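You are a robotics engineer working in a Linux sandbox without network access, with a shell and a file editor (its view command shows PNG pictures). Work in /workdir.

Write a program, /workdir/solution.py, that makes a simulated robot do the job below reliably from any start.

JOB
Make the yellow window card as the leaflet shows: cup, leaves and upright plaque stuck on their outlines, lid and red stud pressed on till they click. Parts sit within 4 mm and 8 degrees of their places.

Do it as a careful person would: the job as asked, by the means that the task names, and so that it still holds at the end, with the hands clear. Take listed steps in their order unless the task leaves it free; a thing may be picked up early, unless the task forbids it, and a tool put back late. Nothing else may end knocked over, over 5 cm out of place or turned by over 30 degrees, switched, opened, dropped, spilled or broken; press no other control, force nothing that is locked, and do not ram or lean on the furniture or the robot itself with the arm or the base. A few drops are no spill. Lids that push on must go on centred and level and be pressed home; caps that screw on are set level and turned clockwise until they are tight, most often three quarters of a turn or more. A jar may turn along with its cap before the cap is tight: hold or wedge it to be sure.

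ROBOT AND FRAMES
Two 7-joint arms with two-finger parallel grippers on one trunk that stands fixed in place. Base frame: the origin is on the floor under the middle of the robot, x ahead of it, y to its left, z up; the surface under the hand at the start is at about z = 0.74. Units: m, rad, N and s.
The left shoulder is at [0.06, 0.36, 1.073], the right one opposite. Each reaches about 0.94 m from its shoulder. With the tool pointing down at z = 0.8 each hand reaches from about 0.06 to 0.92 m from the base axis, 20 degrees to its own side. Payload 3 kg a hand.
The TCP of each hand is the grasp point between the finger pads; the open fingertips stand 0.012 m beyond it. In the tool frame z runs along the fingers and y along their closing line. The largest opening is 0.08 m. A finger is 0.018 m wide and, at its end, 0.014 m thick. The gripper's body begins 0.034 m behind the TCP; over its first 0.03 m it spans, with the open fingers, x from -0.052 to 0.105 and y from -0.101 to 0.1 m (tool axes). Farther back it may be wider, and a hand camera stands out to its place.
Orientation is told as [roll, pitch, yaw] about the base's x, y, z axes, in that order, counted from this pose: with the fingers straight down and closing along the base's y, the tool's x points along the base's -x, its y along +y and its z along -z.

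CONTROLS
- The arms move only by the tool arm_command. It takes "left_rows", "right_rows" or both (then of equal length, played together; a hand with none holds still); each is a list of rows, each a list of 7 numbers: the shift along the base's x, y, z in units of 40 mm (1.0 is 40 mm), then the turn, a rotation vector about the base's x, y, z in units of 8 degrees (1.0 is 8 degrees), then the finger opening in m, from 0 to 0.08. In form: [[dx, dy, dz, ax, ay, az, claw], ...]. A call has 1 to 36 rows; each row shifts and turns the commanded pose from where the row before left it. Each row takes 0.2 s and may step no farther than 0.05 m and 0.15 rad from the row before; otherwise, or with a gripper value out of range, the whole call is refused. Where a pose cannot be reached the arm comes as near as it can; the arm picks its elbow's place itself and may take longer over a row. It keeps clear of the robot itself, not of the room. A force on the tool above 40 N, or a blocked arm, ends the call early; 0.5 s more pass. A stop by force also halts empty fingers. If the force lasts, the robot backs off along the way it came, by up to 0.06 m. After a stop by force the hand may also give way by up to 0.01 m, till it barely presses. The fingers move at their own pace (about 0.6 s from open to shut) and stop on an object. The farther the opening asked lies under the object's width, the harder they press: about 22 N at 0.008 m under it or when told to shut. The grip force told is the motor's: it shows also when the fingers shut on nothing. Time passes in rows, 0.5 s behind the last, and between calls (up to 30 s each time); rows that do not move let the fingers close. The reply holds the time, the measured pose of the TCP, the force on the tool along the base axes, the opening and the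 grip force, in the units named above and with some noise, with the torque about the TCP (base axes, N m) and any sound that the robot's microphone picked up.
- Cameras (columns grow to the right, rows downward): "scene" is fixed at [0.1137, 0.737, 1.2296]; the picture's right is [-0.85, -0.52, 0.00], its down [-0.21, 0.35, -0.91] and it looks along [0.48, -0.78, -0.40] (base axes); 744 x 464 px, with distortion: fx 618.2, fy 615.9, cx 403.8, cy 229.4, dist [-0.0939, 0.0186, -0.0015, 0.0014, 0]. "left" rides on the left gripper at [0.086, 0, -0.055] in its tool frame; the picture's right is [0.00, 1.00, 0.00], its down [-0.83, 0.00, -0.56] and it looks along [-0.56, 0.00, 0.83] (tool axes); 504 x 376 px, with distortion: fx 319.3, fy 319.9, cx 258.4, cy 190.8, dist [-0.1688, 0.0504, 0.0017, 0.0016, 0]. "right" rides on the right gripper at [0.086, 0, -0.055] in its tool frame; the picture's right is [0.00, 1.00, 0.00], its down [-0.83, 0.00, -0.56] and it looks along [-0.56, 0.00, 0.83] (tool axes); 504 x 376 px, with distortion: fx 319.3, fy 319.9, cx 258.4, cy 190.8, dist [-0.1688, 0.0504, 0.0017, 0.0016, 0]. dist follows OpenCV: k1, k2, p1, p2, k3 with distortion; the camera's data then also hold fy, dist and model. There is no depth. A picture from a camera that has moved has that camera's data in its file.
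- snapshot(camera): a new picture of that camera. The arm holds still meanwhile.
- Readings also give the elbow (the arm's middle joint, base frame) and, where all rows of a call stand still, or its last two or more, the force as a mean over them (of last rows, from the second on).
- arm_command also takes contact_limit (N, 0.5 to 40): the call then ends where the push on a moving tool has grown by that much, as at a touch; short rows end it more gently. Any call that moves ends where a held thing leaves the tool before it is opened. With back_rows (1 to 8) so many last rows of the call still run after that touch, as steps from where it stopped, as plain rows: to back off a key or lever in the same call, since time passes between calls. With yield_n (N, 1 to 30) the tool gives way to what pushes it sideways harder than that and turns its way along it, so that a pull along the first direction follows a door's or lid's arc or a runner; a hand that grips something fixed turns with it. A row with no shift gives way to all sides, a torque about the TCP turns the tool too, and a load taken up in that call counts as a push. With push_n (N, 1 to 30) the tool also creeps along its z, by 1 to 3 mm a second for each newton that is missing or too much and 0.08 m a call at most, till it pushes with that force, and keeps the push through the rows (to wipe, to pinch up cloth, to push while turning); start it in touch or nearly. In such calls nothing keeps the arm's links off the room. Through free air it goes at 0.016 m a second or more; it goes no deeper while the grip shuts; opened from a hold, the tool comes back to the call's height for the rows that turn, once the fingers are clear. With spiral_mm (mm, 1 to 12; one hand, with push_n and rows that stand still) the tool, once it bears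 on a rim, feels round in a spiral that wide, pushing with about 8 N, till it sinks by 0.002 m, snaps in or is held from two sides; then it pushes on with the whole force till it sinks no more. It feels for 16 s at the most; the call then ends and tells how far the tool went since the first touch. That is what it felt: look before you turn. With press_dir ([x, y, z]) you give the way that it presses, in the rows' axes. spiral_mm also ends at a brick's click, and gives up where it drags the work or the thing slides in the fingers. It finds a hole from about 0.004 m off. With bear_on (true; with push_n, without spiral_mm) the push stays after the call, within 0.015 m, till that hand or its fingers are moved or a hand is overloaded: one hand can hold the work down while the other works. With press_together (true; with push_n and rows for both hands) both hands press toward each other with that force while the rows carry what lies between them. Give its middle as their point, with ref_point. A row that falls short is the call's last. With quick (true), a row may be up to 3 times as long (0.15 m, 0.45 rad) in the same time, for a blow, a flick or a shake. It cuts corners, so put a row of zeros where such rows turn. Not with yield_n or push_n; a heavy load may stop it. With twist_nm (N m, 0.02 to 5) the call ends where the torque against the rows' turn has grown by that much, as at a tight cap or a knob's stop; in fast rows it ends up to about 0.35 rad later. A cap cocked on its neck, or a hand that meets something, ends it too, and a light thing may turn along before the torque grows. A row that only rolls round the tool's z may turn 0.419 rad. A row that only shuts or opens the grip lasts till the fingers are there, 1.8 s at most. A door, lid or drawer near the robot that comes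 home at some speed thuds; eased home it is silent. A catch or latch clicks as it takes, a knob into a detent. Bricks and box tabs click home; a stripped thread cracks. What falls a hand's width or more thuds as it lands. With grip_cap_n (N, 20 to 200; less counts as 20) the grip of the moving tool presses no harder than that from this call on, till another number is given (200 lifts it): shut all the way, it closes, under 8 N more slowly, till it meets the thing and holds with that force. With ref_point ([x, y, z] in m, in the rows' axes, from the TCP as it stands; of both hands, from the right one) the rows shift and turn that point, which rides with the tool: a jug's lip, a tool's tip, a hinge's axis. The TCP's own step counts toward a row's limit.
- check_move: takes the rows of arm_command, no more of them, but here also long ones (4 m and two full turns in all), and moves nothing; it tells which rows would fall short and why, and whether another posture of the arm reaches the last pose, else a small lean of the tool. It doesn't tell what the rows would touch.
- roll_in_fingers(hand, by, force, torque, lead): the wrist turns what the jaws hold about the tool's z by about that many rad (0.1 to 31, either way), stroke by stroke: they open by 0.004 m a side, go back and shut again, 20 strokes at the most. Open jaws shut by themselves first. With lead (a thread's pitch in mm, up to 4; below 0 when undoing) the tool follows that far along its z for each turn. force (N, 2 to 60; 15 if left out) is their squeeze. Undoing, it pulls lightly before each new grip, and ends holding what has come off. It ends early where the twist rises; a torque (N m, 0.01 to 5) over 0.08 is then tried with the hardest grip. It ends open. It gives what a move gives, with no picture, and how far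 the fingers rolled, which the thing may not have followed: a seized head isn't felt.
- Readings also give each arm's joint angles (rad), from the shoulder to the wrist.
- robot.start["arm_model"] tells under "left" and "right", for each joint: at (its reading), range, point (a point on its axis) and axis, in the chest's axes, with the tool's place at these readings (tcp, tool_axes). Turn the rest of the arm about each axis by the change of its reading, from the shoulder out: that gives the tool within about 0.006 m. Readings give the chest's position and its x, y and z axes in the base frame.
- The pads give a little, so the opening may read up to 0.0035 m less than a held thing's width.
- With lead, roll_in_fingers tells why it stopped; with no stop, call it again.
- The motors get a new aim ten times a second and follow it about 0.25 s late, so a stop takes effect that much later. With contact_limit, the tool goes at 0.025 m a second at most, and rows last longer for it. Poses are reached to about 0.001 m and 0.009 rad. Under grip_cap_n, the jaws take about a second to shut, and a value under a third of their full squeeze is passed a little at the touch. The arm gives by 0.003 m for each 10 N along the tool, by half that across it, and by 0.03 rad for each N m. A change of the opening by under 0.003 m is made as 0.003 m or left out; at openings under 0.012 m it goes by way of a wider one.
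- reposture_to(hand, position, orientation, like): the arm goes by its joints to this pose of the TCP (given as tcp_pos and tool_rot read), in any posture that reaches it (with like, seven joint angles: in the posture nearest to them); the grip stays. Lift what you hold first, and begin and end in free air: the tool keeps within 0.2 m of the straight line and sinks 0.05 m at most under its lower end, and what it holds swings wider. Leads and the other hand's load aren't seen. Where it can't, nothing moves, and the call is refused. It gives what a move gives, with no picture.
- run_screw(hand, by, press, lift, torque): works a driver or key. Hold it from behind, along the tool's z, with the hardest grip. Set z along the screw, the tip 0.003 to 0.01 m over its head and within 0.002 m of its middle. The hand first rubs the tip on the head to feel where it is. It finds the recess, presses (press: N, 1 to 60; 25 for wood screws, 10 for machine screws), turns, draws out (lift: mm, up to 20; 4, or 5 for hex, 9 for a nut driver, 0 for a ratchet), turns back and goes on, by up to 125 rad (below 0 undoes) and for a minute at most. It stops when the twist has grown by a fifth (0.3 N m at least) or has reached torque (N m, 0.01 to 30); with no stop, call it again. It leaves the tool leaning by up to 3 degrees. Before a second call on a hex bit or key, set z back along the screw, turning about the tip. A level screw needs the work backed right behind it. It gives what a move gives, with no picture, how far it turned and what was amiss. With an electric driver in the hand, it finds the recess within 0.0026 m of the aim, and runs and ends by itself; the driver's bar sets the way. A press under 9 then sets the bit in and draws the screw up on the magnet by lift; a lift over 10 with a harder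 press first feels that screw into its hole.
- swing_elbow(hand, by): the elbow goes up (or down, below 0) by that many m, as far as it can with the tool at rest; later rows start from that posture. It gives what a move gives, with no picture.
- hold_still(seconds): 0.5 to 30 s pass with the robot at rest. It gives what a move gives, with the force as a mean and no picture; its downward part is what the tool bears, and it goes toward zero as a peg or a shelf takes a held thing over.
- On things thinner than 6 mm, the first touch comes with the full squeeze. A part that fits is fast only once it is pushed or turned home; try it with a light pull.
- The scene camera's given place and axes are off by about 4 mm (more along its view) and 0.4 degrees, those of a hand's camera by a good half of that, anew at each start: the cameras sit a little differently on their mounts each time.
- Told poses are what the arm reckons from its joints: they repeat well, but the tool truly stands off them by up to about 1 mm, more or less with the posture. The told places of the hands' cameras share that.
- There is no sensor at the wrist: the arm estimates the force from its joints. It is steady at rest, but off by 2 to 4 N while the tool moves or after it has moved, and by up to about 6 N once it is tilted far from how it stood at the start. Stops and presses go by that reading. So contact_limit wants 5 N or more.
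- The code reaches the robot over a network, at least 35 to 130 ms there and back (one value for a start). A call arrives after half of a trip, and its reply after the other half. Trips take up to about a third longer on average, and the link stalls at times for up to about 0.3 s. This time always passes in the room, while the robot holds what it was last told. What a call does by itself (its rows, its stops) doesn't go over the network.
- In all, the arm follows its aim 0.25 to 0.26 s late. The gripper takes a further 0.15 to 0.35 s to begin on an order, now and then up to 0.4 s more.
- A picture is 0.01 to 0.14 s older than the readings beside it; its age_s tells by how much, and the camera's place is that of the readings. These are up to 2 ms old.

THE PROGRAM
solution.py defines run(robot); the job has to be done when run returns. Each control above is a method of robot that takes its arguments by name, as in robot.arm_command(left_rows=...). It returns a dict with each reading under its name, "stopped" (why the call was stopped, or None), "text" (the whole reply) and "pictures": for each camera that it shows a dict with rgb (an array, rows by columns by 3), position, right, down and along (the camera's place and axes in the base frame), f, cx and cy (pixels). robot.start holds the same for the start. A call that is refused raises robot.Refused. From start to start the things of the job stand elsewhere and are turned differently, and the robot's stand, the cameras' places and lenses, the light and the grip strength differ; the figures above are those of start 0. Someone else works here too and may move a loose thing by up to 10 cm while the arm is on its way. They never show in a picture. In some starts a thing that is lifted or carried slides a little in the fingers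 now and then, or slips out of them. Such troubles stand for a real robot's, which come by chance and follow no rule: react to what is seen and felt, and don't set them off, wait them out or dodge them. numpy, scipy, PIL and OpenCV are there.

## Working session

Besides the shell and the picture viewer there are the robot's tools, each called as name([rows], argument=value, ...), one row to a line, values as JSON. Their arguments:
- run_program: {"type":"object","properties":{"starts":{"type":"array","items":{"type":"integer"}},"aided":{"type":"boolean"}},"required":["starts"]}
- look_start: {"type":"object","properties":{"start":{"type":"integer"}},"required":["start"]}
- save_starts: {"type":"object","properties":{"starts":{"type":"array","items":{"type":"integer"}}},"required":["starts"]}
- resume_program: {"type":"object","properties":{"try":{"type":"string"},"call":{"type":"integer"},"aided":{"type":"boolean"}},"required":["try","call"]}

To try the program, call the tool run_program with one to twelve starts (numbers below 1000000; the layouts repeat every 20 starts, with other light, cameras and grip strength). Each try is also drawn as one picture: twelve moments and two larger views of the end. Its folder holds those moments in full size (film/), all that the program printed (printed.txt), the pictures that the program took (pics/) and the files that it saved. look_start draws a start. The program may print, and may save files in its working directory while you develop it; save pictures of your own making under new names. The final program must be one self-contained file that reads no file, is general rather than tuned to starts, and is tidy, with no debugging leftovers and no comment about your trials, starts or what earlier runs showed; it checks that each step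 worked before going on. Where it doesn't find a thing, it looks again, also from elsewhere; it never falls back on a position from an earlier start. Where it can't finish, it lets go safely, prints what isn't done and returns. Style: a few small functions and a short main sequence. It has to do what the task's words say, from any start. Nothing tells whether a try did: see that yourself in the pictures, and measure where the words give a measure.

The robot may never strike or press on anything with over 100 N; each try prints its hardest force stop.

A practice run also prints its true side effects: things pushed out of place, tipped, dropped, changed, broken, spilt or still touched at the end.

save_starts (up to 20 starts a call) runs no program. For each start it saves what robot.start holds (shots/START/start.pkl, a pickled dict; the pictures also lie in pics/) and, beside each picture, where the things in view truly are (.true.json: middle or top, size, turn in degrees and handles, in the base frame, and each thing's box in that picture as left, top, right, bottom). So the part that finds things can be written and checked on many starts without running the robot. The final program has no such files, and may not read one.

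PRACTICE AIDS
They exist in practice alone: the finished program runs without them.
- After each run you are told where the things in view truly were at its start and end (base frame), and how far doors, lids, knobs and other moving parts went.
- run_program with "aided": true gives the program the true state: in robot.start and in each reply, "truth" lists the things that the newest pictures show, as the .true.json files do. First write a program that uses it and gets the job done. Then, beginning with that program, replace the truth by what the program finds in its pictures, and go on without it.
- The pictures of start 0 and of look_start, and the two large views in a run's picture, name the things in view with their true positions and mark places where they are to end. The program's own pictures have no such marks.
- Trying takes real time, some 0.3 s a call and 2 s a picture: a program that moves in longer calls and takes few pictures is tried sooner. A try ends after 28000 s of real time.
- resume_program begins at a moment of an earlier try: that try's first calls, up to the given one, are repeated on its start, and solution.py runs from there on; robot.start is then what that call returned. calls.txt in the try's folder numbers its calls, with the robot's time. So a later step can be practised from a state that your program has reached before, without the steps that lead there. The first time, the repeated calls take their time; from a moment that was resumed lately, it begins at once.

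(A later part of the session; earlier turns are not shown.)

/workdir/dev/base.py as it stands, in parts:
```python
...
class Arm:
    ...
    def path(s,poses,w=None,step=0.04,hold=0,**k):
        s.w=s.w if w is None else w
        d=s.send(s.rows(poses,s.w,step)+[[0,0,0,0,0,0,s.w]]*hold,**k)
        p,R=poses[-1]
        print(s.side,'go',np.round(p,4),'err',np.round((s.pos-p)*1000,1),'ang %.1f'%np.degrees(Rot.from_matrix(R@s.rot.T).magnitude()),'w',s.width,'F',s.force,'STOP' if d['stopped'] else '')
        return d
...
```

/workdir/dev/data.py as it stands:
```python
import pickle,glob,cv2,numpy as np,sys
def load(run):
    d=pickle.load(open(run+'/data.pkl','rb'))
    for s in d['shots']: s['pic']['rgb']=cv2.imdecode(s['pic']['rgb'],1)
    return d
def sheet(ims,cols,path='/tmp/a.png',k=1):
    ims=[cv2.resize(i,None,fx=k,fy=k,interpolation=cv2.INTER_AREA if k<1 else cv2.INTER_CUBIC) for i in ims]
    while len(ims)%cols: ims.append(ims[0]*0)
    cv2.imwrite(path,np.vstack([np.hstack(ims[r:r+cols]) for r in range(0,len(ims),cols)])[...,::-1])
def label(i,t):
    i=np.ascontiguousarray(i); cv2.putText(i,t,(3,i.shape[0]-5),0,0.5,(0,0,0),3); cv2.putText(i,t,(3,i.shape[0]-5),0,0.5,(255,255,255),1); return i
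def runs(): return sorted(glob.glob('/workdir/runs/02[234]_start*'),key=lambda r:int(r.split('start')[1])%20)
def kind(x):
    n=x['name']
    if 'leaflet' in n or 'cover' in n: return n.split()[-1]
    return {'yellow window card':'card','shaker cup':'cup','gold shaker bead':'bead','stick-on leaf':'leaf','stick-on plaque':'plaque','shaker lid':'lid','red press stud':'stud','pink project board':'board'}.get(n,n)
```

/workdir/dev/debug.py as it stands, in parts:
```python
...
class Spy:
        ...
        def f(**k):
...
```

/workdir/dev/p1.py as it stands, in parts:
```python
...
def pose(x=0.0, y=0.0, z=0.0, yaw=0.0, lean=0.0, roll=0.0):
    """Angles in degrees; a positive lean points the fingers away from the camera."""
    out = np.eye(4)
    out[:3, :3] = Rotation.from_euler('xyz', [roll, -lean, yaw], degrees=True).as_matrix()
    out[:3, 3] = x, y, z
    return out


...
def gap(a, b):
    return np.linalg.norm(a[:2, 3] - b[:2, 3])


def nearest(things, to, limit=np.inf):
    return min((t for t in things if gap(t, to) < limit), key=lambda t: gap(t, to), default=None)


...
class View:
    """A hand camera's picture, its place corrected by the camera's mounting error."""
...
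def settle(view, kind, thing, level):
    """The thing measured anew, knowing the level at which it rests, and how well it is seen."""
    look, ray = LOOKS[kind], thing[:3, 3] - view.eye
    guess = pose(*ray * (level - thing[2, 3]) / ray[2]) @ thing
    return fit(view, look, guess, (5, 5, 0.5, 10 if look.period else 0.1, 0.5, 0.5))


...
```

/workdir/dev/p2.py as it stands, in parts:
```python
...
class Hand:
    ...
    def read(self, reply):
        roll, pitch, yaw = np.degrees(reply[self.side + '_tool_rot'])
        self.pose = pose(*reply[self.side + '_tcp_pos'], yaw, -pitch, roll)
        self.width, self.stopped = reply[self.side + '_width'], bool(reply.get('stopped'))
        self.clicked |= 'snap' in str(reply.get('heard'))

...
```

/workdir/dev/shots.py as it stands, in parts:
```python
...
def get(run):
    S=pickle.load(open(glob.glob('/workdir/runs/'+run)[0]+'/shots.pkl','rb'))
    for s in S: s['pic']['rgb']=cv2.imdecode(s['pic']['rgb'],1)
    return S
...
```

```bash
cd /workdir; cat dev/p2.py
```

```text
# ---------------------------------------------------------------- one hand

class Hand:
    """An arm with its gripper and camera, and the thing that it holds."""

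    def __init__(self, robot, side):
        self.robot, self.side = robot, side
        self.sign = 1 if side == 'left' else -1
        self.shoulder = np.array([0.06, 0.36 * self.sign, 1.073])
        self.home = pose(0.38, 0.35 * self.sign, 1.0)
        self.opening, self.kind, self.held = 0.08, None, None
        self.busy = self.clicked = False
        self.read(robot.start)
        self.mount = mounting_error(robot.start['pictures'][side], self.pose)

    def read(self, reply):
        roll, pitch, yaw = np.degrees(reply[self.side + '_tool_rot'])
        self.pose = pose(*reply[self.side + '_tcp_pos'], yaw, -pitch, roll)
        self.width, self.stopped = reply[self.side + '_width'], bool(reply.get('stopped'))
        self.clicked |= 'snap' in str(reply.get('heard'))

    def look(self):
        return View(self.robot.snapshot(camera=self.side)['pictures'][self.side], self.mount)

    def attitude(self, of):
        """Yaw, lean and roll, with the yaw counted within the wrist's range."""
        yaw, lean, roll = angles(of)
        return np.array([wrap(yaw, -65 * self.sign), lean, roll])

    def strain(self, goal):
        """How far the pose lies beyond comfortable reach or on the other hand's side, in mm and degrees."""
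        arm = goal[:3, 3] + 0.2 * goal[:3, 2] - self.shoulder
        twist = self.attitude(goal)[0] - np.degrees(np.arctan2(arm[1], arm[0])) + 45 * self.sign
        across = -1000 * self.sign * goal[1, 3]
        return np.maximum([1000 * np.linalg.norm(arm) - 790, abs(twist) - 150, across - 170, across / 200], 0).sum()

    def send(self, rows, **options):
        """Plays the rows; tells whether they were stopped."""
        for first in range(0, len(rows), 36):
            part = [[*map(float, row), self.opening] for row in rows[first:first + 36]]
            self.read(self.robot.arm_command(**{self.side + '_rows': part}, **options))
            if self.stopped:
                return True
        return False

    def move(self, *path, step=0.035, **options):
        """Goes through the poses, step metres a row; tells whether it was stopped."""
        rows, start = [], self.pose
        for goal in path:
            shift, a, b = goal[:3, 3] - start[:3, 3], self.attitude(start), self.attitude(goal)
            count = int(max(np.linalg.norm(shift) / step, np.linalg.norm(b - a) / 7.5)) + 1
            turns = [pose(0, 0, 0, *between)[:3, :3] for between in np.linspace(a, b, count + 1)]
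            rows += [[*shift / count / 0.04, *Rotation.from_matrix(new @ old.T).as_rotvec(degrees=True) / 8]
                     for old, new in zip(turns, turns[1:])]
            start = goal
        return self.send(rows + [np.zeros(6)], **options)

    def touch(self, goal, force=6):
        """Eases toward the pose till it meets something; tells whether it did."""
        return self.move(goal, step=0.0025, contact_limit=force)

    def press(self, force, **options):
        self.send(np.zeros((8, 6)), push_n=force, press_dir=[0, 0, -1], **options)

    def set_fingers(self, opening):
        self.opening = opening
        self.send(np.zeros((2, 6)), grip_cap_n=20 if self.kind == 'cup' else 200)

    def holds(self):
        if self.kind and abs(self.width - GRIPS[self.kind].width) > 0.004:
            self.kind = None
        return self.kind is not None

    def lift(self, height):
        self.move(raised(self.pose, height), step=0.015)

    def take(self, kind, goal, peel=False):
        """Comes down to the pose, grips, peels a glued thing off and lifts; tells whether it holds it."""
        self.move(raised(goal, 0.02), step=0.01)
        if self.move(goal, step=0.005, contact_limit=8):
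            blocked = self.pose[2, 3] > goal[2, 3] + 0.0035
            self.lift(0.03 if blocked else 0.001)
            if blocked:
                return False
        self.kind = kind
        self.set_fingers(0)
        if self.holds():
            tilted = [raised(self.pose, 0.008) @ pose(roll=12)] if peel else []
            self.move(*tilted, raised(self.pose, 0.035), step=0.015)
        if not self.holds():
            self.release()
        return self.holds()

    def set_down(self, goal):
        """Comes down on the pose till the held thing or the fingers touch; tells whether they did."""
        self.move(raised(goal, 0.009), step=0.005)
        return self.touch(raised(goal, -0.009))

    def release(self):
        """Takes the load off and opens by stages, so that the pads do not drag the thing."""
        self.lift(0.001)
        self.kind = None
        for opening in np.minimum(self.width + np.array([0.0035, 0.012]), 0.08):
            self.set_fingers(float(opening))
        self.lift(0.04)


# ---------------------------------------------------------------- where things go and how they are gripped

RING, POST = pose(0, 0.030, 0.0013), pose(0.038, -0.020, 0.003)
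LEAVES = pose(-0.016, -0.027, 0.0026, yaw=-35), pose(0.013, -0.032, 0.0026, yaw=35)
PLAQUE = pose(0, -0.060, 0.0026, yaw=90)
CUP_FLOOR, LID_SEAT = 0.003, 0.009
LID = raised(RING, LID_SEAT)
TOPS = {'cup': 0.0165, 'lid': 0.010, 'leaf': 0.005, 'plaque': 0.005}

# The width between the pads, the opening on the way down, the fingertips' height over the foot.
Grip = namedtuple('Grip', 'width opening tips')
GRIPS = {'cup': Grip(0.0475, 0.066, 0.003), 'lid': Grip(0.0545, 0.072, 0.002),
         'bead': Grip(0.015, 0.032, 0.004), 'stud': Grip(0.016, 0.032, 0.002),
         'leaf': Grip(0.012, 0.028, 0.0), 'plaque': Grip(0.055, 0.07, 0.0005)}
AROUND = tuple(range(-180, 180, 10))
LEANS = 0, 8, 15, -8, -15, -22, -30


def gripping(kind, lean):
    """The hand's pose in the frame of the thing, which it meets near its fingertips' low corner."""
    back = np.clip(0.00025 * lean, -0.005, 0.005)
    rise = (0.009 - abs(back)) * abs(np.sin(np.radians(lean)))
    return pose(z=GRIPS[kind].tips + rise, lean=lean) @ pose(back, 0, 0.012)


def alike(kind):
    """The turns that leave a thing as it is."""
    return {'leaf': (0, 180), 'plaque': (0,)}.get(kind, AROUND)


def hand_points(kind):
    """The outermost points of the open hand."""
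    grip = GRIPS[kind]
    tips = [(x, y, -0.012) for x in (-0.009, 0, 0.009)
            for y in np.linspace(grip.width / 2 + 0.003, grip.opening / 2 + 0.014, 6)]
    half = np.array(tips + [(0, grip.opening / 2 + 0.03, 0.015), (0.02, 0.1, 0.034), (-0.02, 0.1, 0.034),
                            (0.052, 0.018, 0.036), (-0.101, 0.012, 0.043)])
    return np.vstack([half, half * [1, -1, 1]])


# ---------------------------------------------------------------- the bench

class Bench:
    """Both hands and what they have seen."""

    def __init__(self, robot):
        self.left, self.right = self.hands = Hand(robot, 'left'), Hand(robot, 'right')
        self.things = {kind: [] for kind in GRIPS}
        self.board = self.card = None
        self.card_kind, self.cup = 'card', RING

    # -- knowing where things are

    def survey(self, round_=0):
        """Looks over the whole board with the free hands, from other places in each round."""
        views = []
        for hand in (hand for hand in self.hands if not hand.busy):
            side = (0.21, 0.12, 0.3)[round_] * hand.sign
            hand.opening = hand.opening if hand.kind else 0.08
            for x, lean in ((0.70, -10), (0.55, -28)):
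                self.travel(hand, pose(x + 0.03 * round_, side, 1.04 - 0.03 * round_, lean=lean))
                views.append(hand.look())
        if self.board is None:
            self.board = find_board(views)
        self.note(views, GRIPS)
        self.card = next(iter(find(views, self.card_kind, self.board)), self.card)

    def note(self, views, kinds):
        """Replaces what was known of these kinds by what the pictures show."""
        for kind in kinds:
            seen = find(views, kind, self.board, self.things[kind])
            unseen = [t for t in self.things[kind]
                      if nearest(seen, t, 0.015) is None and not any(view.shows(t) for view in views)]
            self.things[kind] = seen + unseen

    def forget(self, place, kinds):
        for kind in kinds:
            self.things[kind] = [t for t in self.things[kind] if gap(t, place) > 0.005]

    def locate(self, kind, place=None):
        """A thing of this kind that is not in the cup or on another outline than the place."""
        taken = {'bead': [RING], 'leaf': [p for p in LEAVES if p is not place]}.get(kind, [])
        for round_ in range(4):
            for thing in self.things[kind] if self.card is not None else []:
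                if nearest(taken, within(self.card, thing), 0.019) is None:
                    return thing
            if round_ < 3:
                self.survey(round_)
        raise Unfinished(f'no {kind} is in sight' if self.card is not None else 'the card is not in sight')

    def track_card(self, view):
        """Brings the card's pose up to date; tells whether it lies about where it did."""
        card, share = measure(view, self.card_kind, self.card, self.board)
        if share > 0.15 and gap(card, self.card) < 0.01:
            self.card = card
            return True
        return False

    def find_card(self, hand):
        """Finds the card from above its last place, or else anywhere on the board."""
        for round_ in range(4):
            x, y = self.card[:2, 3]
            self.travel(hand, pose(min(x, 0.72), y, BOARD + 0.2, lean=-8))
            for card in find([hand.look()], self.card_kind, self.board)[:1]:
                self.card = card
                return
            if round_ < 3:
                self.survey(round_)
        raise Unfinished('the card is not in sight')

    # -- keeping clear

    def relief(self, but):
        """A function that gives the height of what stands under points, leaving out one place."""
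        grid = plane((0.2, 1.1), (-0.7, 0.7), 0, 0.002)
        x, y, far = grid[..., 0], grid[..., 1], self.board[0, 1]
        height = np.where(over(self.board, grid), BOARD, TABLE)
        u, v, _ = np.moveaxis(carry(np.linalg.inv(self.card), grid), -1, 0)
        if self.card_kind == 'card':
            height = np.where((abs(u + 0.1) < 0.05) & (abs(v) < 0.075), BOARD - 0.22 * (u + 0.05), height)
        for kind, things in self.things.items():
            for thing in things:
                if gap(thing, but) > 0.007:
                    here = np.hypot(x - thing[0, 3], y - thing[1, 3]) < LOOKS[kind].radius
                    height[here] = np.maximum(height[here], BOARD + LOOKS[kind].height)
        leaflet = TABLE + 1.7 * (x - max(far + 0.015, but[0, 3] + 0.02))
        height = np.float32(np.maximum(height, leaflet))
        layers = np.dstack([cv2.dilate(height, cv2.getStructuringElement(cv2.MORPH_ELLIPSE, (n, n))) for n in (3, 5, 9)])
        return lambda points: layers[tuple(np.clip(np.rint((points[:, :2] - grid[0, 0, :2]) / 0.002).astype(int),
                                                   0, np.array(height.shape) - 1).T)]

    def cost(self, hand, kind, goal, relief):
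        """How awkward a hand pose is: out of reach, in the way of things, or turned far."""
        points = carry(goal, hand_points(kind))
        crowding = np.maximum(relief(points) - points[:, 2:], 0).max(0) @ [4000, 1500, 500]
        yaw, lean, roll = hand.attitude(goal)
        return 5 * hand.strain(goal) + crowding + 0.02 * abs(yaw) + 0.25 * (abs(lean) + abs(roll))

    def plan_grasp(self, hand, kind, thing, place, leans, rigid=False):
        """The hand's pose on the thing that serves best both there and at its place."""
        here, there = self.relief(thing), self.relief(place)
        options = []
        for lean in leans:
            grips = [pose(yaw=yaw) @ gripping(kind, lean) for yaw in (AROUND if not LOOKS[kind].period else (0, 180))]
            taking = np.array([self.cost(hand, kind, thing @ grip, here) for grip in grips])
            placing = np.array([self.cost(hand, kind, place @ grip, there) for grip in grips])
            turning = [0.01 * np.abs(hand.attitude(thing @ grip) - hand.attitude(hand.pose)).sum() for grip in grips]
            free = len(alike(kind)) > 1 and not rigid
            options += zip(taking + turning + (placing.min() if free else placing), grips)
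        return min(options, key=lambda option: option[0])

    def travel(self, hand, goal):
        """Moves high over the board and turns well short of the leaflet; the other hand makes way."""
        other = self.right if hand is self.left else self.left
        if gap(other.pose, other.home) > 0.01 and goal is not hand.home and not other.busy:
            self.travel(other, other.home)
        path = [raised(p, max(BOARD + 0.07 - p[2, 3], 0)) for p in (hand.pose, goal)]
        if np.abs(hand.attitude(goal) - hand.attitude(hand.pose)).max() > 20:
            limit = min(self.board[0, 1] - 0.07, 0.75) if self.board is not None else 0.75
            path[1:1] = [pose(x=min(limit - p[0, 3], 0)) @ p for p in path]
        for _ in range(3):
            if not hand.move(*path, goal) and np.linalg.norm((hand.pose - goal)[:3, 3]) < 0.004:
                return
            if hand.stopped:
                hand.lift(0.02)
            path = []
        raise Unfinished(f'the {hand.side} hand cannot get where it has to go')

    # -- taking and setting down

    def pick(self, kind, place, hands=None, leans=LEANS):
        """Takes up a loose thing of this kind, for a place on the card; gives the hand that holds it."""
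        for _ in range(2 * TRIES):
            thing = self.locate(kind, place)
            goal = self.card @ place
            plans = {h: self.plan_grasp(h, kind, thing, goal, leans) for h in hands or self.hands}
            hand = min(plans, key=lambda h: plans[h][0])
            hand.opening = GRIPS[kind].opening
            self.travel(hand, raised(thing @ plans[hand][1], HOVER))
            self.note([hand.look()], GRIPS)
            thing = nearest(self.things[kind], thing, 0.02)
            if thing is not None and self.grasp(hand, kind, thing, self.plan_grasp(hand, kind, thing, goal, leans)[1]):
                return hand
        raise Unfinished(f'the {kind} cannot be picked up')

    def grasp(self, hand, kind, thing, grip):
        """Takes a last look from close by, grips and lifts; tells whether the hand holds the thing."""
        self.travel(hand, raised(thing @ grip, CLOSE))
        self.note([hand.look()], [kind])
        close = nearest(self.things[kind], thing, 0.006)
        if close is None or close is thing:
            self.forget(thing, [kind])
            return False
        if kind == 'leaf':
            close = max(close, close @ pose(yaw=180), key=lambda t: t[:3, 0] @ thing[:3, 0])
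        glued = kind in TOPS and (abs(within(self.card, close)[:2, 3]) < (0.05, 0.075)).all()
        if not hand.take(kind, close @ grip, peel=glued):
            return False
        if glued and not self.track_card(hand.look()):
            hand.set_down(close @ grip)
            hand.release()
            self.find_card(hand)
            return False
        hand.held = np.linalg.inv(grip) @ pose(yaw=angles(grip)[0] * (not LOOKS[kind].period))
        self.forget(close, GRIPS)
        return True

    def check_hold(self, hand, view):
        """Measures how the thing sits in the fingers; tells whether it is still there."""
        if not hand.holds():
            return False
        look, held = LOOKS[hand.kind], hand.pose @ hand.held
        spread = (2, 1, 1.5, 4 if look.period else 0.1, 4, 1)
        fits = [fit(view, look, raised(held, -slid), spread, 0.004) for slid in (0, 0.003, 0.006)]
        thing, share = max(fits, key=lambda f: f[1] + 0.25 * (f is fits[0]))
        if share > 0.3:
            hand.held = within(hand.pose, thing)
        return True

    def plan_placing(self, hand, place, turns=None):
        """The turn of the place that is handiest for the held thing."""
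        relief, grip = self.relief(place), np.linalg.inv(hand.held)
        return min((pose(yaw=yaw) for yaw in turns or alike(hand.kind)),
                   key=lambda turn: self.cost(hand, hand.kind, place @ turn @ grip, relief))

    def bring(self, hand, place, turns=None, aim=None):
        """Lines the held thing up over a place on the card; gives the hand's pose for setting it there.

        aim, given the picture from high above, may shift the place. Gives None if the thing is lost.
        """
        for _ in range(TRIES):
            turn = self.plan_placing(hand, self.card @ place, turns)
            for height in (HOVER, 0.015):
                self.travel(hand, raised(self.card @ place @ turn @ np.linalg.inv(hand.held), height))
                view = hand.look()
                if not self.check_hold(hand, view):
                    return None
                if not self.track_card(view):
                    self.find_card(hand)
                    break
                if aim and height == HOVER:
                    place = aim(view)
            else:
                return self.card @ place @ turn @ np.linalg.inv(hand.held)
        raise Unfinished('the card cannot be made out from close by')

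    def inspect(self, hand, kind, place):
        """Looks down on the card from over the hand; gives the things near the place, in its frame."""
        hand.lift(BOARD + 0.1 - hand.pose[2, 3])
        view = hand.look()
        if not self.track_card(view):
            self.find_card(hand)
            view = hand.look()
        self.note([view], [kind])
        place = self.card @ place
        near = [thing for thing in self.things[kind] if gap(thing, place) < 0.02] or [place]
        fits = [settle(view, kind, thing, place[2, 3]) for thing in near]
        return [within(place, thing) for thing, share in fits if share > LOOKS[kind].share]

    def press_on(self, hand, kind, place, force=10):
        """Presses on a thing's top with the fingertips: shut, or as wide as the cup's rim."""
        yaw, lean, roll = angles(hand.pose)
        top = raised(self.card @ place, TOPS[kind])
        top = pose(*top[:3, 3], yaw, lean, roll) @ pose(np.clip(0.001 * lean, -0.009, 0.009), 0, 0.012)
        hand.opening = 0.036 if kind == 'cup' else 0.0
        self.travel(hand, raised(top, 0.015))
        felt = hand.set_down(top)
        if felt:
            hand.press(force)
        hand.lift(0.04)
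        return felt
```

```bash
cd /workdir; cat dev/p3.py; cat dev/debug.py; cat dev/lg.sh; cat dev/ms.py; cat dev/shots.py
```

```text
# ---------------------------------------------------------------- the steps

def sits(bench, hand, kind, place, limit):
    """Where the thing lies on the card, if that is within the limit of its place and not askew."""
    period = {'leaf': 180, 'plaque': 360}.get(kind)
    for off in bench.inspect(hand, kind, place):
        if gap(off, pose()) < limit and (not period or abs(wrap(angles(off)[0], 0, period)) < 5):
            return place @ pose(*off[:2, 3])


def stick_on(bench, kind, place, hand=None):
    """Sets a thing on its outline, unless the hand just left it there, and presses it fast."""
    for limit in np.linspace(0.0023, 0.0035, TRIES):
        if hand is None:
            hand = bench.pick(kind, place, leans=(0,) if LOOKS[kind].period else LEANS)
            goal = bench.bring(hand, place)
            if goal is not None:
                hand.set_down(goal)
                hand.release()
        lies = sits(bench, hand, kind, place, limit)
        if lies is not None and bench.press_on(hand, kind, lies):
            if sits(bench, hand, kind, place, limit + 0.0005) is not None:
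                return lies
        hand = None
    raise Unfinished(f'the {kind} does not sit on its outline')


def stick_cup(bench):
    bench.cup = stick_on(bench, 'cup', RING)


def fill_cup(bench):
    """Lets each bead go below the rim, at the wall and a third of a turn from the others, so all lie flat."""
    floor, beads = raised(bench.cup, CUP_FLOOR), []
    spots = [pose(yaw=yaw) @ pose(0.012) for yaw in AROUND]
    for _ in range(3 * TRIES):
        spot = floor @ min(spots, key=lambda s: sum((gap(s, bead) - 0.021) ** 2 for bead in beads))
        place = spot @ pose(-0.004, 0, TOPS['cup'] - CUP_FLOOR - GRIPS['bead'].tips)
        hand = bench.pick('bead', place)
        goal = bench.bring(hand, place)
        if goal is not None:
            hand.set_down(goal)
            hand.move(pose(*0.004 * (bench.card @ spot)[:2, 0], 0.001) @ hand.pose, step=0.002)
            hand.release()
        beads = bench.inspect(hand, 'bead', floor)
        if len(beads) >= 3:
            return
    raise Unfinished('the beads do not get into the cup')


def close_cup(bench):
    """Sets the lid on the cup, lets go and presses on its middle till it clicks."""
    seat = raised(bench.cup, LID_SEAT)

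    def over_cup(view):
        cup, share = fit(view, LOOKS['cup'], bench.card @ raised(seat, -LID_SEAT), (3, 3, 1, 0.1, 0.5, 0.5))
        return pose(*within(bench.card, cup)[:2, 3], seat[2, 3]) if share > 0.5 else seat

    for _ in range(TRIES):
        hand = bench.pick('lid', seat)
        goal = bench.bring(hand, seat, aim=over_cup)
        if goal is not None:
            hand.clicked = False
            hand.set_down(goal)
            hand.release()
            for off in bench.inspect(hand, 'lid', seat):
                if gap(off, pose()) < 0.005 and not hand.clicked:
                    bench.press_on(hand, 'lid', seat @ pose(*off[:2, 3]), 25)
            if hand.clicked:
                stick_on(bench, 'lid', LID, hand)
                return
    raise Unfinished('the lid does not click')


def folding_place(bench):
    """Where both hands reach the card best, with its hinge to the left."""
    x, y = bench.board.mean(1)
    return pose(np.clip(0.62, x - 0.07, x + 0.04), np.clip(-0.03, y - 0.09, y + 0.05), BOARD, yaw=-90)


def ready_stud(bench, card):
    """Sees that the stud lies where the right hand gets it while the left one holds the card shut."""
    for _ in range(TRIES):
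        stud = bench.locate('stud')
        (near, far), (right, _) = bench.board
        x, y = stud[:2, 3]
        if near < x < min(far - 0.02, 0.78) and right < y < card[1, 3] - 0.13:
            return
        others = bench.things['leaf'] + bench.things['plaque'] + [bench.card @ pose(-0.05 * i, 0.04 * j)
                                                                    for i in range(-1, 4) for j in range(-2, 3)]
        spots = [pose(x, y, BOARD) for x in np.arange(near + 0.03, 0.72, 0.02)
                 for y in card[1, 3] - np.arange(0.16, 0.28, 0.02)]
        spot = min(spots, key=lambda s: gap(s, card) + (nearest(others, s, 0.07) is not None))
        hand = bench.pick('stud', within(bench.card, spot))
        goal = spot @ bench.plan_placing(hand, spot) @ np.linalg.inv(hand.held)
        bench.travel(hand, raised(goal, CLOSE))
        hand.set_down(goal)
        hand.release()
        hand.lift(0.035)
        bench.note([hand.look()], ['stud'])
    raise Unfinished('the stud cannot be put within reach')


def turn_card(bench, target):
    """Carries the card by its lid to the target, turning it over the middle of the board."""
    for _ in range(TRIES):
        if gap(bench.card, target) < 0.02 and abs(angles(within(target, bench.card))[0]) < 8:
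            return
        plans = {h: bench.plan_grasp(h, 'lid', bench.card @ LID, target @ LID, LEANS, True) for h in bench.hands}
        hand = min(plans, key=lambda h: plans[h][0])
        grip, hand.opening = LID @ plans[hand][1], GRIPS['lid'].opening
        bench.travel(hand, raised(bench.card @ grip, HOVER))
        if not bench.track_card(hand.look()):
            bench.find_card(hand)
            continue
        if hand.take('lid', bench.card @ grip):
            goal = raised(target @ grip, 0.035)
            middle = pose(bench.board[0].mean() - 0.04, target[1, 3], goal[2, 3])
            path = [np.c_[p[:, :3], middle[:, 3]] for p in (hand.pose, goal)]
            hand.move(*path, goal, step=0.02)
            bench.card = hand.pose @ np.linalg.inv(grip)
            bench.card[2, 3] = BOARD
            if hand.holds():
                hand.set_down(target @ grip)
            hand.release()
        bench.things['cup'] = bench.things['lid'] = bench.things['bead'] = []
        stick_on(bench, 'lid', LID, hand)
    raise Unfinished('the card cannot be turned for folding')


def on_cover(card, radius, angle, lean):
    """The left hand's pose with its fingertips' edge on the cover, that far from the hinge."""
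    return card @ pose(-0.05, -0.063, 0.0013, lean=-angle) @ pose(-radius, lean=angle + lean) @ pose(-0.009, 0, 0.012)


LIFTING = ((0.096, 9, 20), (0.095, 15, 25), (0.094, 22, 30), (0.092, 30, 35), (0.09, 45, 40),
           (0.088, 60, 45), (0.088, 75, 45), (0.088, 90, 45), (0.086, 100, 45))
FOLDING = (0.078, 110, 45), (0.064, 120, 40), (0.052, 130, 34), (0.042, 140, 27)
SHUTTING = (0.042, 150, 22), (0.042, 160, 20)


def fold_cover(bench):
    """The right hand pins the back panel while the left one swings the cover over and keeps it down."""
    left, right = bench.hands
    bench.find_card(left)
    card = bench.card
    left.opening, right.opening = 0.0, 0.08
    under = on_cover(card, 0.112, 4.5, 18)
    bench.travel(left, raised(under, 0.02))
    left.move(under, step=0.01, contact_limit=6)
    left.busy = True
    pin = card @ pose(0.042, -0.054, 0.0013, 180, 17, 3) @ pose(0.009, 0.054, 0.012)
    bench.travel(right, raised(pin, 0.012))
    right.touch(raised(pin, -0.004), 5)
    right.press(15, bear_on=True)
    left.move(on_cover(card, 0.096, 5, 18), step=0.005)
    left.move(*(on_cover(card, *at) for at in LIFTING), step=0.012)
    left.move(*(on_cover(card, *at) for at in FOLDING), step=0.005)
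    right.move(card @ pose(0.005, 0, 0.015) @ within(card, right.pose),
               card @ pose(0.085, 0, 0.075) @ within(card, right.pose), step=0.02)
    left.move(*(on_cover(card, *at) for at in SHUTTING), raised(on_cover(card, 0.042, 180, 20), 0.006), step=0.004)
    bench.card_kind = 'shut card'


def press_stud(bench):
    """The right hand presses the stud home, leaning away from the left one, which then lets go."""
    for _ in range(TRIES):
        hand = bench.pick('stud', POST, [bench.right], (12,))
        goal = bench.bring(hand, POST, turns=(180,))
        if goal is not None:
            hand.clicked = False
            hand.set_down(raised(goal, 0.002))
            if hand.holds() and not hand.clicked:
                hand.move(raised(hand.pose, -0.02), step=0.002, contact_limit=25)
            hand.release()
            if hand.clicked:
                bench.left.lift(0.04)
                bench.left.busy = False
                return
            bench.inspect(hand, 'stud', POST)
    raise Unfinished('the stud does not click')


def shut_card(bench):
    target = folding_place(bench)
    ready_stud(bench, target)
    turn_card(bench, target)
    fold_cover(bench)


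STEPS = {'cup': stick_cup, 'beads': fill_cup, 'lid': close_cup, 'fold': shut_card, 'stud': press_stud,
         'first leaf': lambda bench: stick_on(bench, 'leaf', LEAVES[0]),
         'second leaf': lambda bench: stick_on(bench, 'leaf', LEAVES[1]),
         'plaque': lambda bench: stick_on(bench, 'plaque', PLAQUE)}


def clear_away(bench):
    """Sets down what a hand still holds and takes both hands back."""
    for hand in bench.hands[::-1]:
        if hand.holds():
            hand.move(raised(hand.pose, TABLE - hand.pose[2, 3]), step=0.004, contact_limit=6)
            hand.release()
        hand.lift(0.03)
    for hand in bench.hands:
        bench.travel(hand, hand.home)


def run(robot):
    bench, to_do = Bench(robot), list(STEPS)
    try:
        for name, step in STEPS.items():
            step(bench)
            to_do.remove(name)
        print('The card is made.')
    except (Unfinished, robot.Refused) as trouble:
        print(f'Not done: {", ".join(to_do)} ({trouble}).')
    clear_away(bench)


# ======== dev only ========
import pickle, sys, traceback, os
np.set_printoptions(precision=1,suppress=True,linewidth=200)
LOG=open('log.txt','w'); SHOTS=[]; G={'truth':[], 'n':0}
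def log(*a): print(*a,file=LOG,flush=True)
def fmt(p): return f'{np.round(p[:3,3]*1000,1).tolist()}{np.round(angles(p),1).tolist()}'.replace(', ',' ')
def tkind(x):
    n=x['name']
    if 'leaflet' in n or 'cover' in n: return n.split()[-1]
    return {'yellow window card':'card','shaker cup':'cup','gold shaker bead':'bead','stick-on leaf':'leaf','stick-on plaque':'plaque','shaker lid':'lid','red press stud':'stud'}.get(n,n)
def true(kind,p):
    c=[x for x in G['truth'] if tkind(x)==kind.split()[-1]]
    if not c: return 'T?'
    x=min(c,key=lambda x:np.linalg.norm(np.array(x['centre'])-p[:3,3]))
    e=(carry(p,np.array([0,0,x['size'][2]/2]))-x['centre'])*1000
    return f"Terr{np.round(e,1).tolist()} yaw{x['yaw']} tilt{x['tilt']}".replace(', ',' ')
class Spy:
    def __init__(s,r): s.r=r; s.start=r.start; s.Refused=r.Refused
    def __getattr__(s,n):
        def f(**k):
            d=getattr(s.r,n)(**k); G['n']+=1
            if n=='snapshot':
                G['truth']=d.get('truth') or []; h=G['bench'].left if k['camera']=='left' else G['bench'].right
                p=dict(d['pictures'][k['camera']]); p['rgb']=cv2.imencode('.png',p['rgb'])[1]
                who=[fr.name for fr in traceback.extract_stack() if fr.name not in('f','w','look','<lambda>','run','<module>','<listcomp>')][-2:]
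                SHOTS.append(dict(n=G['n'],who=who,side=h.side,pic=p,truth=G['truth'],pose=h.pose,kind=h.kind,held=h.held,mount=h.mount,card=G['bench'].card,board=G['bench'].board,card_kind=G['bench'].card_kind))
                log(G['n'],'  snap',h.side[0],'/'.join(who))
            elif n=='arm_command':
                G['truth']=d.get('truth') or G['truth']
                side='left' if 'left_rows' in k else 'right'; o={a:b for a,b in k.items() if 'rows' not in a and a!='press_dir'}
                if o or d['stopped'] or d.get('heard'):
                    log(G['n'],'   ',side[0],o,'z',d[side+'_tcp_pos'][2],'w',d[side+'_width'],'F',d[side+'_wrist_force'],(d['stopped'] or '')[:60],d.get('heard') or '')
            return d
        return f
def spy(cls,name,after):
    g=getattr(cls,name) if cls else globals()[name]
    def w(*a,**k):
        r=g(*a,**k); m=after(r,*a,**k)
        if m: log(G['n'],name,m)
        return r
    setattr(cls,name,w) if cls else globals().__setitem__(name,w)
_fit=fit
def fit(*a,**k):
    r=_fit(*a,**k); G['share']=round(float(r[1]),2); G['last']=(G.get('last',[])+[G['share']])[-3:]; return r
spy(Bench,'__init__',lambda r,b,robot:G.__setitem__('bench',b))
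spy(Bench,'survey',lambda r,b,*a:str({k:len(v) for k,v in b.things.items()})+(' card '+fmt(b.card) if b.card is not None else ''))
spy(Bench,'track_card',lambda r,b,v:f"{r} {G['share']} {fmt(b.card)} {true('card',b.card)}")
spy(Bench,'find_card',lambda r,b,h:f"{fmt(b.card)} {true('card',b.card)}")
spy(Bench,'check_hold',lambda r,b,h,v:f"{r} {h.kind} {G['last']} {fmt(h.held)} {true(h.kind,h.pose@h.held) if r else ''}")
spy(Bench,'inspect',lambda r,b,h,k,p:k+f" {G['share']} "+' '.join(fmt(t)+true(k,b.card@p@t) for t in r))
spy(Bench,'grasp',lambda r,b,h,k,t,g:f"{r} {h.side} {k} {fmt(t)} grip {angles(g)}")
spy(Bench,'travel',lambda r,b,h,g:np.linalg.norm((h.pose-g)[:3,3])>.002 and f"off {(h.pose-g)[:3,3]*1000} at {fmt(g)}")
_run=run
def run(robot):
    for n in list(STEPS):
        def w(b,n=n,f=STEPS[n]):
            log(G['n'],'=== step',n)
            if n==STOP: raise Unfinished('dev stop')
            f(b)
        STEPS[n]=w
    try: _run(Spy(robot))
    except Exception: traceback.print_exc(file=LOG); print(traceback.format_exc()[-400:])
    finally:
        log('END',[(tkind(x),x['centre'],x.get('yaw'),x.get('tilt')) for x in G['truth']])
        pickle.dump(SHOTS,open('shots.pkl','wb')); LOG.close()
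#!/bin/bash
# lg.sh RUN from to : compact log between call numbers
awk -v a=${2:-0} -v b=${3:-9999} '$1>=a && $1<=b' /workdir/runs/$1*/log.txt | grep -v "grip_cap\|snap [lr] .*bring\|snap [lr] .*inspect" | sed -e 's/stopped in row \([0-9]*\) ([a-z]* hand): the force.*chang[a-z]*/STOP\1/' -e "s/{'contact_limit': \([0-9]*\)}/c\1/" -e 's/ tilt0//g' -e 's/-0\.0/0/g; s/\b0\.0\b/0/g' | cut -c1-${4:-170}
"""ms.py cols scale run:n run:n ... -> /tmp/a.png"""
import sys; sys.path.insert(0,'/workdir/dev')
from shots import get,sheet,label
import numpy as np
out=[]; cache={}
for a in sys.argv[3:]:
    r,ns=a.split(':'); S=cache.setdefault(r,None) or get(r.replace('/','_start')+'*'); cache[r]=S
    for n in ns.split(','):
        s=min(S,key=lambda s:abs(s['n']-int(n)))
        out.append(label(np.ascontiguousarray(s['pic']['rgb'][::-1,::-1]),f"{r} {s['n']} {s['who'][-1]}"))
sheet(out,int(sys.argv[1]),k=float(sys.argv[2]))
import sys,glob,pickle,cv2,numpy as np; sys.path.insert(0,'/workdir/dev')
from data import sheet,label
def get(run):
    S=pickle.load(open(glob.glob('/workdir/runs/'+run)[0]+'/shots.pkl','rb'))
    for s in S: s['pic']['rgb']=cv2.imdecode(s['pic']['rgb'],1)
    return S
if __name__=='__main__':
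    S=get(sys.argv[1]); ns=[int(a) for a in sys.argv[4:]]
    sheet([label(np.ascontiguousarray(s['pic']['rgb'][::-1,::-1]),f"{s['n']} {s['who'][-1]}") for s in S if s['n'] in ns or not ns],int(sys.argv[2]),k=float(sys.argv[3]))
```

```bash
cd /workdir; ls runs | tail -15; dev/lg.sh 037_start201 0 400 | grep -v "^[0-9]*  *[lr] " | tail -40
```

```text
033_start200
034_start200
035_start200
036_start201
036_start202
036_start203
036_start205
036_start206
036_start207
037_start201
037_start202
037_start203
037_start205
037_start206
037_start207
134   snap l locate/survey
137   snap r locate/survey
139   snap r locate/survey
139 survey {'cup': 1, 'lid': 1, 'bead': 3, 'stud': 1, 'leaf': 2, 'plaque': 1} card [584.1 -29.3 750.6][21.0 0.3 0.1]
142   snap l locate/survey
144   snap l locate/survey
147   snap r locate/survey
149   snap r locate/survey
149 survey {'cup': 1, 'lid': 1, 'bead': 4, 'stud': 1, 'leaf': 2, 'plaque': 1} card [583.8 -30.6 751.0][20.7 0 -0.4]
152   snap l fill_cup/pick
154   snap l pick/grasp
157 grasp False left bead [578.9 9.7 750.1][0 0 0] grip [ 0. -0.  0.]
159   snap l locate/survey
161   snap l locate/survey
164   snap r locate/survey
166   snap r locate/survey
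166 survey {'cup': 1, 'lid': 1, 'bead': 3, 'stud': 1, 'leaf': 2, 'plaque': 1} card [584.1 -29.4 750.6][21.0 0.3 0.1]
169   snap l locate/survey
171   snap l locate/survey
174   snap r locate/survey
176   snap r locate/survey
176 survey {'cup': 1, 'lid': 1, 'bead': 4, 'stud': 1, 'leaf': 2, 'plaque': 1} card [583.6 -30.9 751.1][20.7 0 -0.4]
179   snap l fill_cup/pick
181   snap l pick/grasp
184 grasp False left bead [578.4 9.8 750.1][0 0 0] grip [ 0. -0.  0.]
186   snap l locate/survey
188   snap l locate/survey
191   snap r locate/survey
193   snap r locate/survey
193 survey {'cup': 1, 'lid': 1, 'bead': 3, 'stud': 1, 'leaf': 2, 'plaque': 1} card [583.8 -29.8 750.6][21.0 0.3 0.1]
196   snap l locate/survey
198   snap l locate/survey
201   snap r locate/survey
203   snap r locate/survey
203 survey {'cup': 1, 'lid': 1, 'bead': 4, 'stud': 1, 'leaf': 2, 'plaque': 1} card [583.4 -31.0 751.0][20.7 0 -0.4]
206   snap l locate/survey
208   snap l locate/survey
211   snap r locate/survey
213   snap r locate/survey
213 survey {'cup': 1, 'lid': 1, 'bead': 4, 'stud': 1, 'leaf': 2, 'plaque': 1} card [583.6 -29.4 750.4][21.2 0.2 -0.1]
```

View /tmp/a.png

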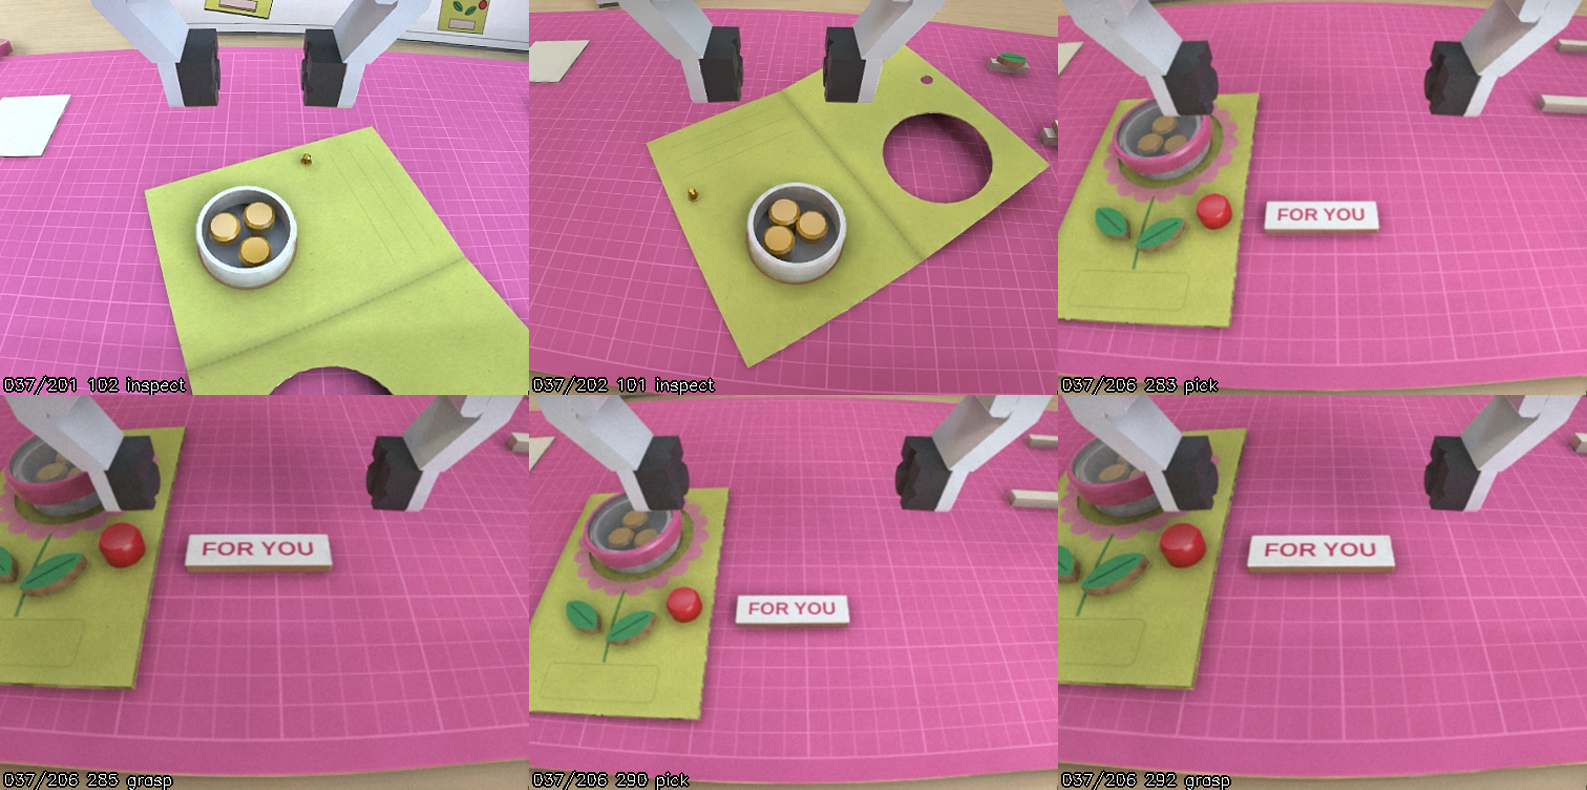

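```bash
cd /workdir; cat > /tmp/bc.py <<'EOF'
import sys,glob; sys.path.insert(0,'/workdir/dev')
from shots import get
exec(open('/workdir/dev/p1.py').read())
np.set_printoptions(precision=2,suppress=True,linewidth=200)
def beads_in(view, floor):
    fits=[settle(view,'bead',floor@pose(yaw=yaw)@pose(0.01),floor[2,3]) for yaw in range(0,360,30)]
    out=[]
    for b,sh in sorted(fits,key=lambda f:-f[1]):
        if gap(b,floor)<0.0155 and nearest([o[0] for o in out],b,0.013) is None: out.append((b,sh))
    return out
for d in sorted(glob.glob('/workdir/runs/03[5-7]*')):
    S=get(d.split('/')[-1])
    for s in S:
        if s['who']!=['fill_cup','inspect']: continue
        T=s['truth']; cup=[x for x in T if x['name']=='shaker cup'][0]
        tb=[x for x in T if 'bead' in x['name'] and np.linalg.norm(np.array(x['centre'][:2])-cup['centre'][:2])<.02]
        v=View(s['pic'],s['mount']); floor=s['card']@pose(0,.03,.0043)
        r=beads_in(v,floor)
        print(d[-12:],s['n'],'true',[(x['tilt'],round(x['centre'][2],3)) for x in tb],[(round(float(sh),2),round(1000*min([np.linalg.norm(b[:2,3]-x['centre'][:2]) for x in tb]+[1]),1)) for b,sh in r])
EOF
python /tmp/bc.py | sed 's/np.float64//g'
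```

```text
035_start200 56 true [(0, 0.759)] [(0.85, (0.7)), (0.0, (20.9)), (0.0, (15.9)), (0.0, (13.6))]
035_start200 75 true [(0, 0.759), (0, 0.759)] [(0.8, (1.2)), (0.42, (2.1)), (0.0, (18.2))]
035_start200 95 true [(0, 0.759), (0, 0.759), (0, 0.759)] [(0.82, (0.6)), (0.6, (0.5)), (0.57, (0.2))]
036_start201 56 true [(90, 0.763)] [(0.62, (1.0)), (0.12, (14.7)), (0.0, (18.0))]
036_start201 75 true [(90, 0.763), (0, 0.759)] [(0.78, (0.7)), (0.55, (0.9))]
036_start201 95 true [(90, 0.762), (0, 0.759), (0, 0.759)] [(0.72, (0.7)), (0.57, (0.7)), (0.45, (2.3))]
036_start202 56 true [(0, 0.759)] [(0.97, (1.6)), (0.0, (20.5)), (0.0, (16.4))]
036_start202 75 true [(0, 0.759), (0, 0.759)] [(0.93, (1.5)), (0.88, (0.9)), (0.07, (14.3))]
036_start202 94 true [(0, 0.759), (0, 0.759), (0, 0.759)] [(0.88, (0.7)), (0.68, (1.2)), (0.57, (1.3))]
036_start203 56 true [(0, 0.759)] [(0.93, (2.3)), (0.0, (16.5)), (0.0, (16.4))]
036_start203 79 true [(116, 0.763), (0, 0.759)] [(0.75, (0.9)), (0.1, (6.7))]
036_start207 56 true [(1, 0.76)] [(0.93, (0.4)), (0.0, (17.2)), (0.0, (13.1))]
036_start207 75 true [(1, 0.76), (119, 0.764)] [(0.8, (3.0)), (0.07, (6.1)), (0.03, (10.6))]
036_start207 94 true [(1, 0.76), (1, 0.76), (126, 0.763)] [(0.75, (2.2)), (0.65, (1.2)), (0.35, (4.5))]
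037_start201 59 true [(0, 0.759)] [(0.35, (2.4)), (0.0, (22.5)), (0.0, (15.8)), (0.0, (16.2))]
037_start201 80 true [(0, 0.759), (0, 0.759)] [(0.88, (0.8)), (0.53, (2.1)), (0.0, (17.4))]
037_start201 102 true [(0, 0.759), (0, 0.759), (0, 0.759)] [(0.65, (1.0)), (0.62, (0.9)), (0.62, (0.4))]
037_start202 59 true [(0, 0.759)] [(0.95, (1.0)), (0.0, (23.4)), (0.0, (16.0)), (0.0, (17.6))]
037_start202 80 true [(0, 0.759), (0, 0.759)] [(0.88, (0.9)), (0.82, (1.0))]
037_start202 101 true [(0, 0.759), (0, 0.759), (0, 0.759)] [(0.75, (0.4)), (0.7, (0.4)), (0.47, (1.0))]
037_start203 59 true [(0, 0.759)] [(0.53, (1.3)), (0.0, (21.6)), (0.0, (15.3)), (0.0, (15.3))]
037_start203 80 true [(0, 0.759), (0, 0.759)] [(0.88, (2.7)), (0.55, (1.9)), (0.0, (15.5))]
037_start203 101 true [(0, 0.759), (0, 0.759), (0, 0.759)] [(0.75, (2.1)), (0.75, (2.8)), (0.38, (2.8))]
037_start205 59 true [(0, 0.759)] [(0.8, (0.6)), (0.0, (21.3)), (0.0, (15.2)), (0.0, (15.0))]
037_start205 80 true [(0, 0.759), (0, 0.759)] [(0.85, (0.6)), (0.78, (1.0)), (0.0, (15.6))]
037_start205 101 true [(0, 0.759), (0, 0.759), (0, 0.759)] [(0.78, (0.8)), (0.68, (1.1)), (0.45, (4.8))]
037_start206 58 true [(0, 0.759)] [(0.53, (1.8)), (0.0, (20.2)), (0.0, (19.2))]
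037_start206 79 true [(0, 0.759), (0, 0.759)] [(0.8, (1.0)), (0.55, (0.9)), (0.0, (14.6))]
037_start206 100 true [(0, 0.759), (0, 0.759), (0, 0.759)] [(0.75, (1.2)), (0.62, (1.6)), (0.5, (2.4))]
037_start207 59 true [(1, 0.76)] [(0.9, (1.0)), (0.0, (20.6)), (0.0, (14.4)), (0.0, (14.8))]
037_start207 80 true [(1, 0.76), (1, 0.76)] [(1.0, (1.1)), (0.57, (0.8)), (0.0, (15.3))]
037_start207 101 true [(1, 0.76), (1, 0.76), (1, 0.76)] [(0.8, (1.3)), (0.68, (0.8)), (0.65, (0.3))]
```

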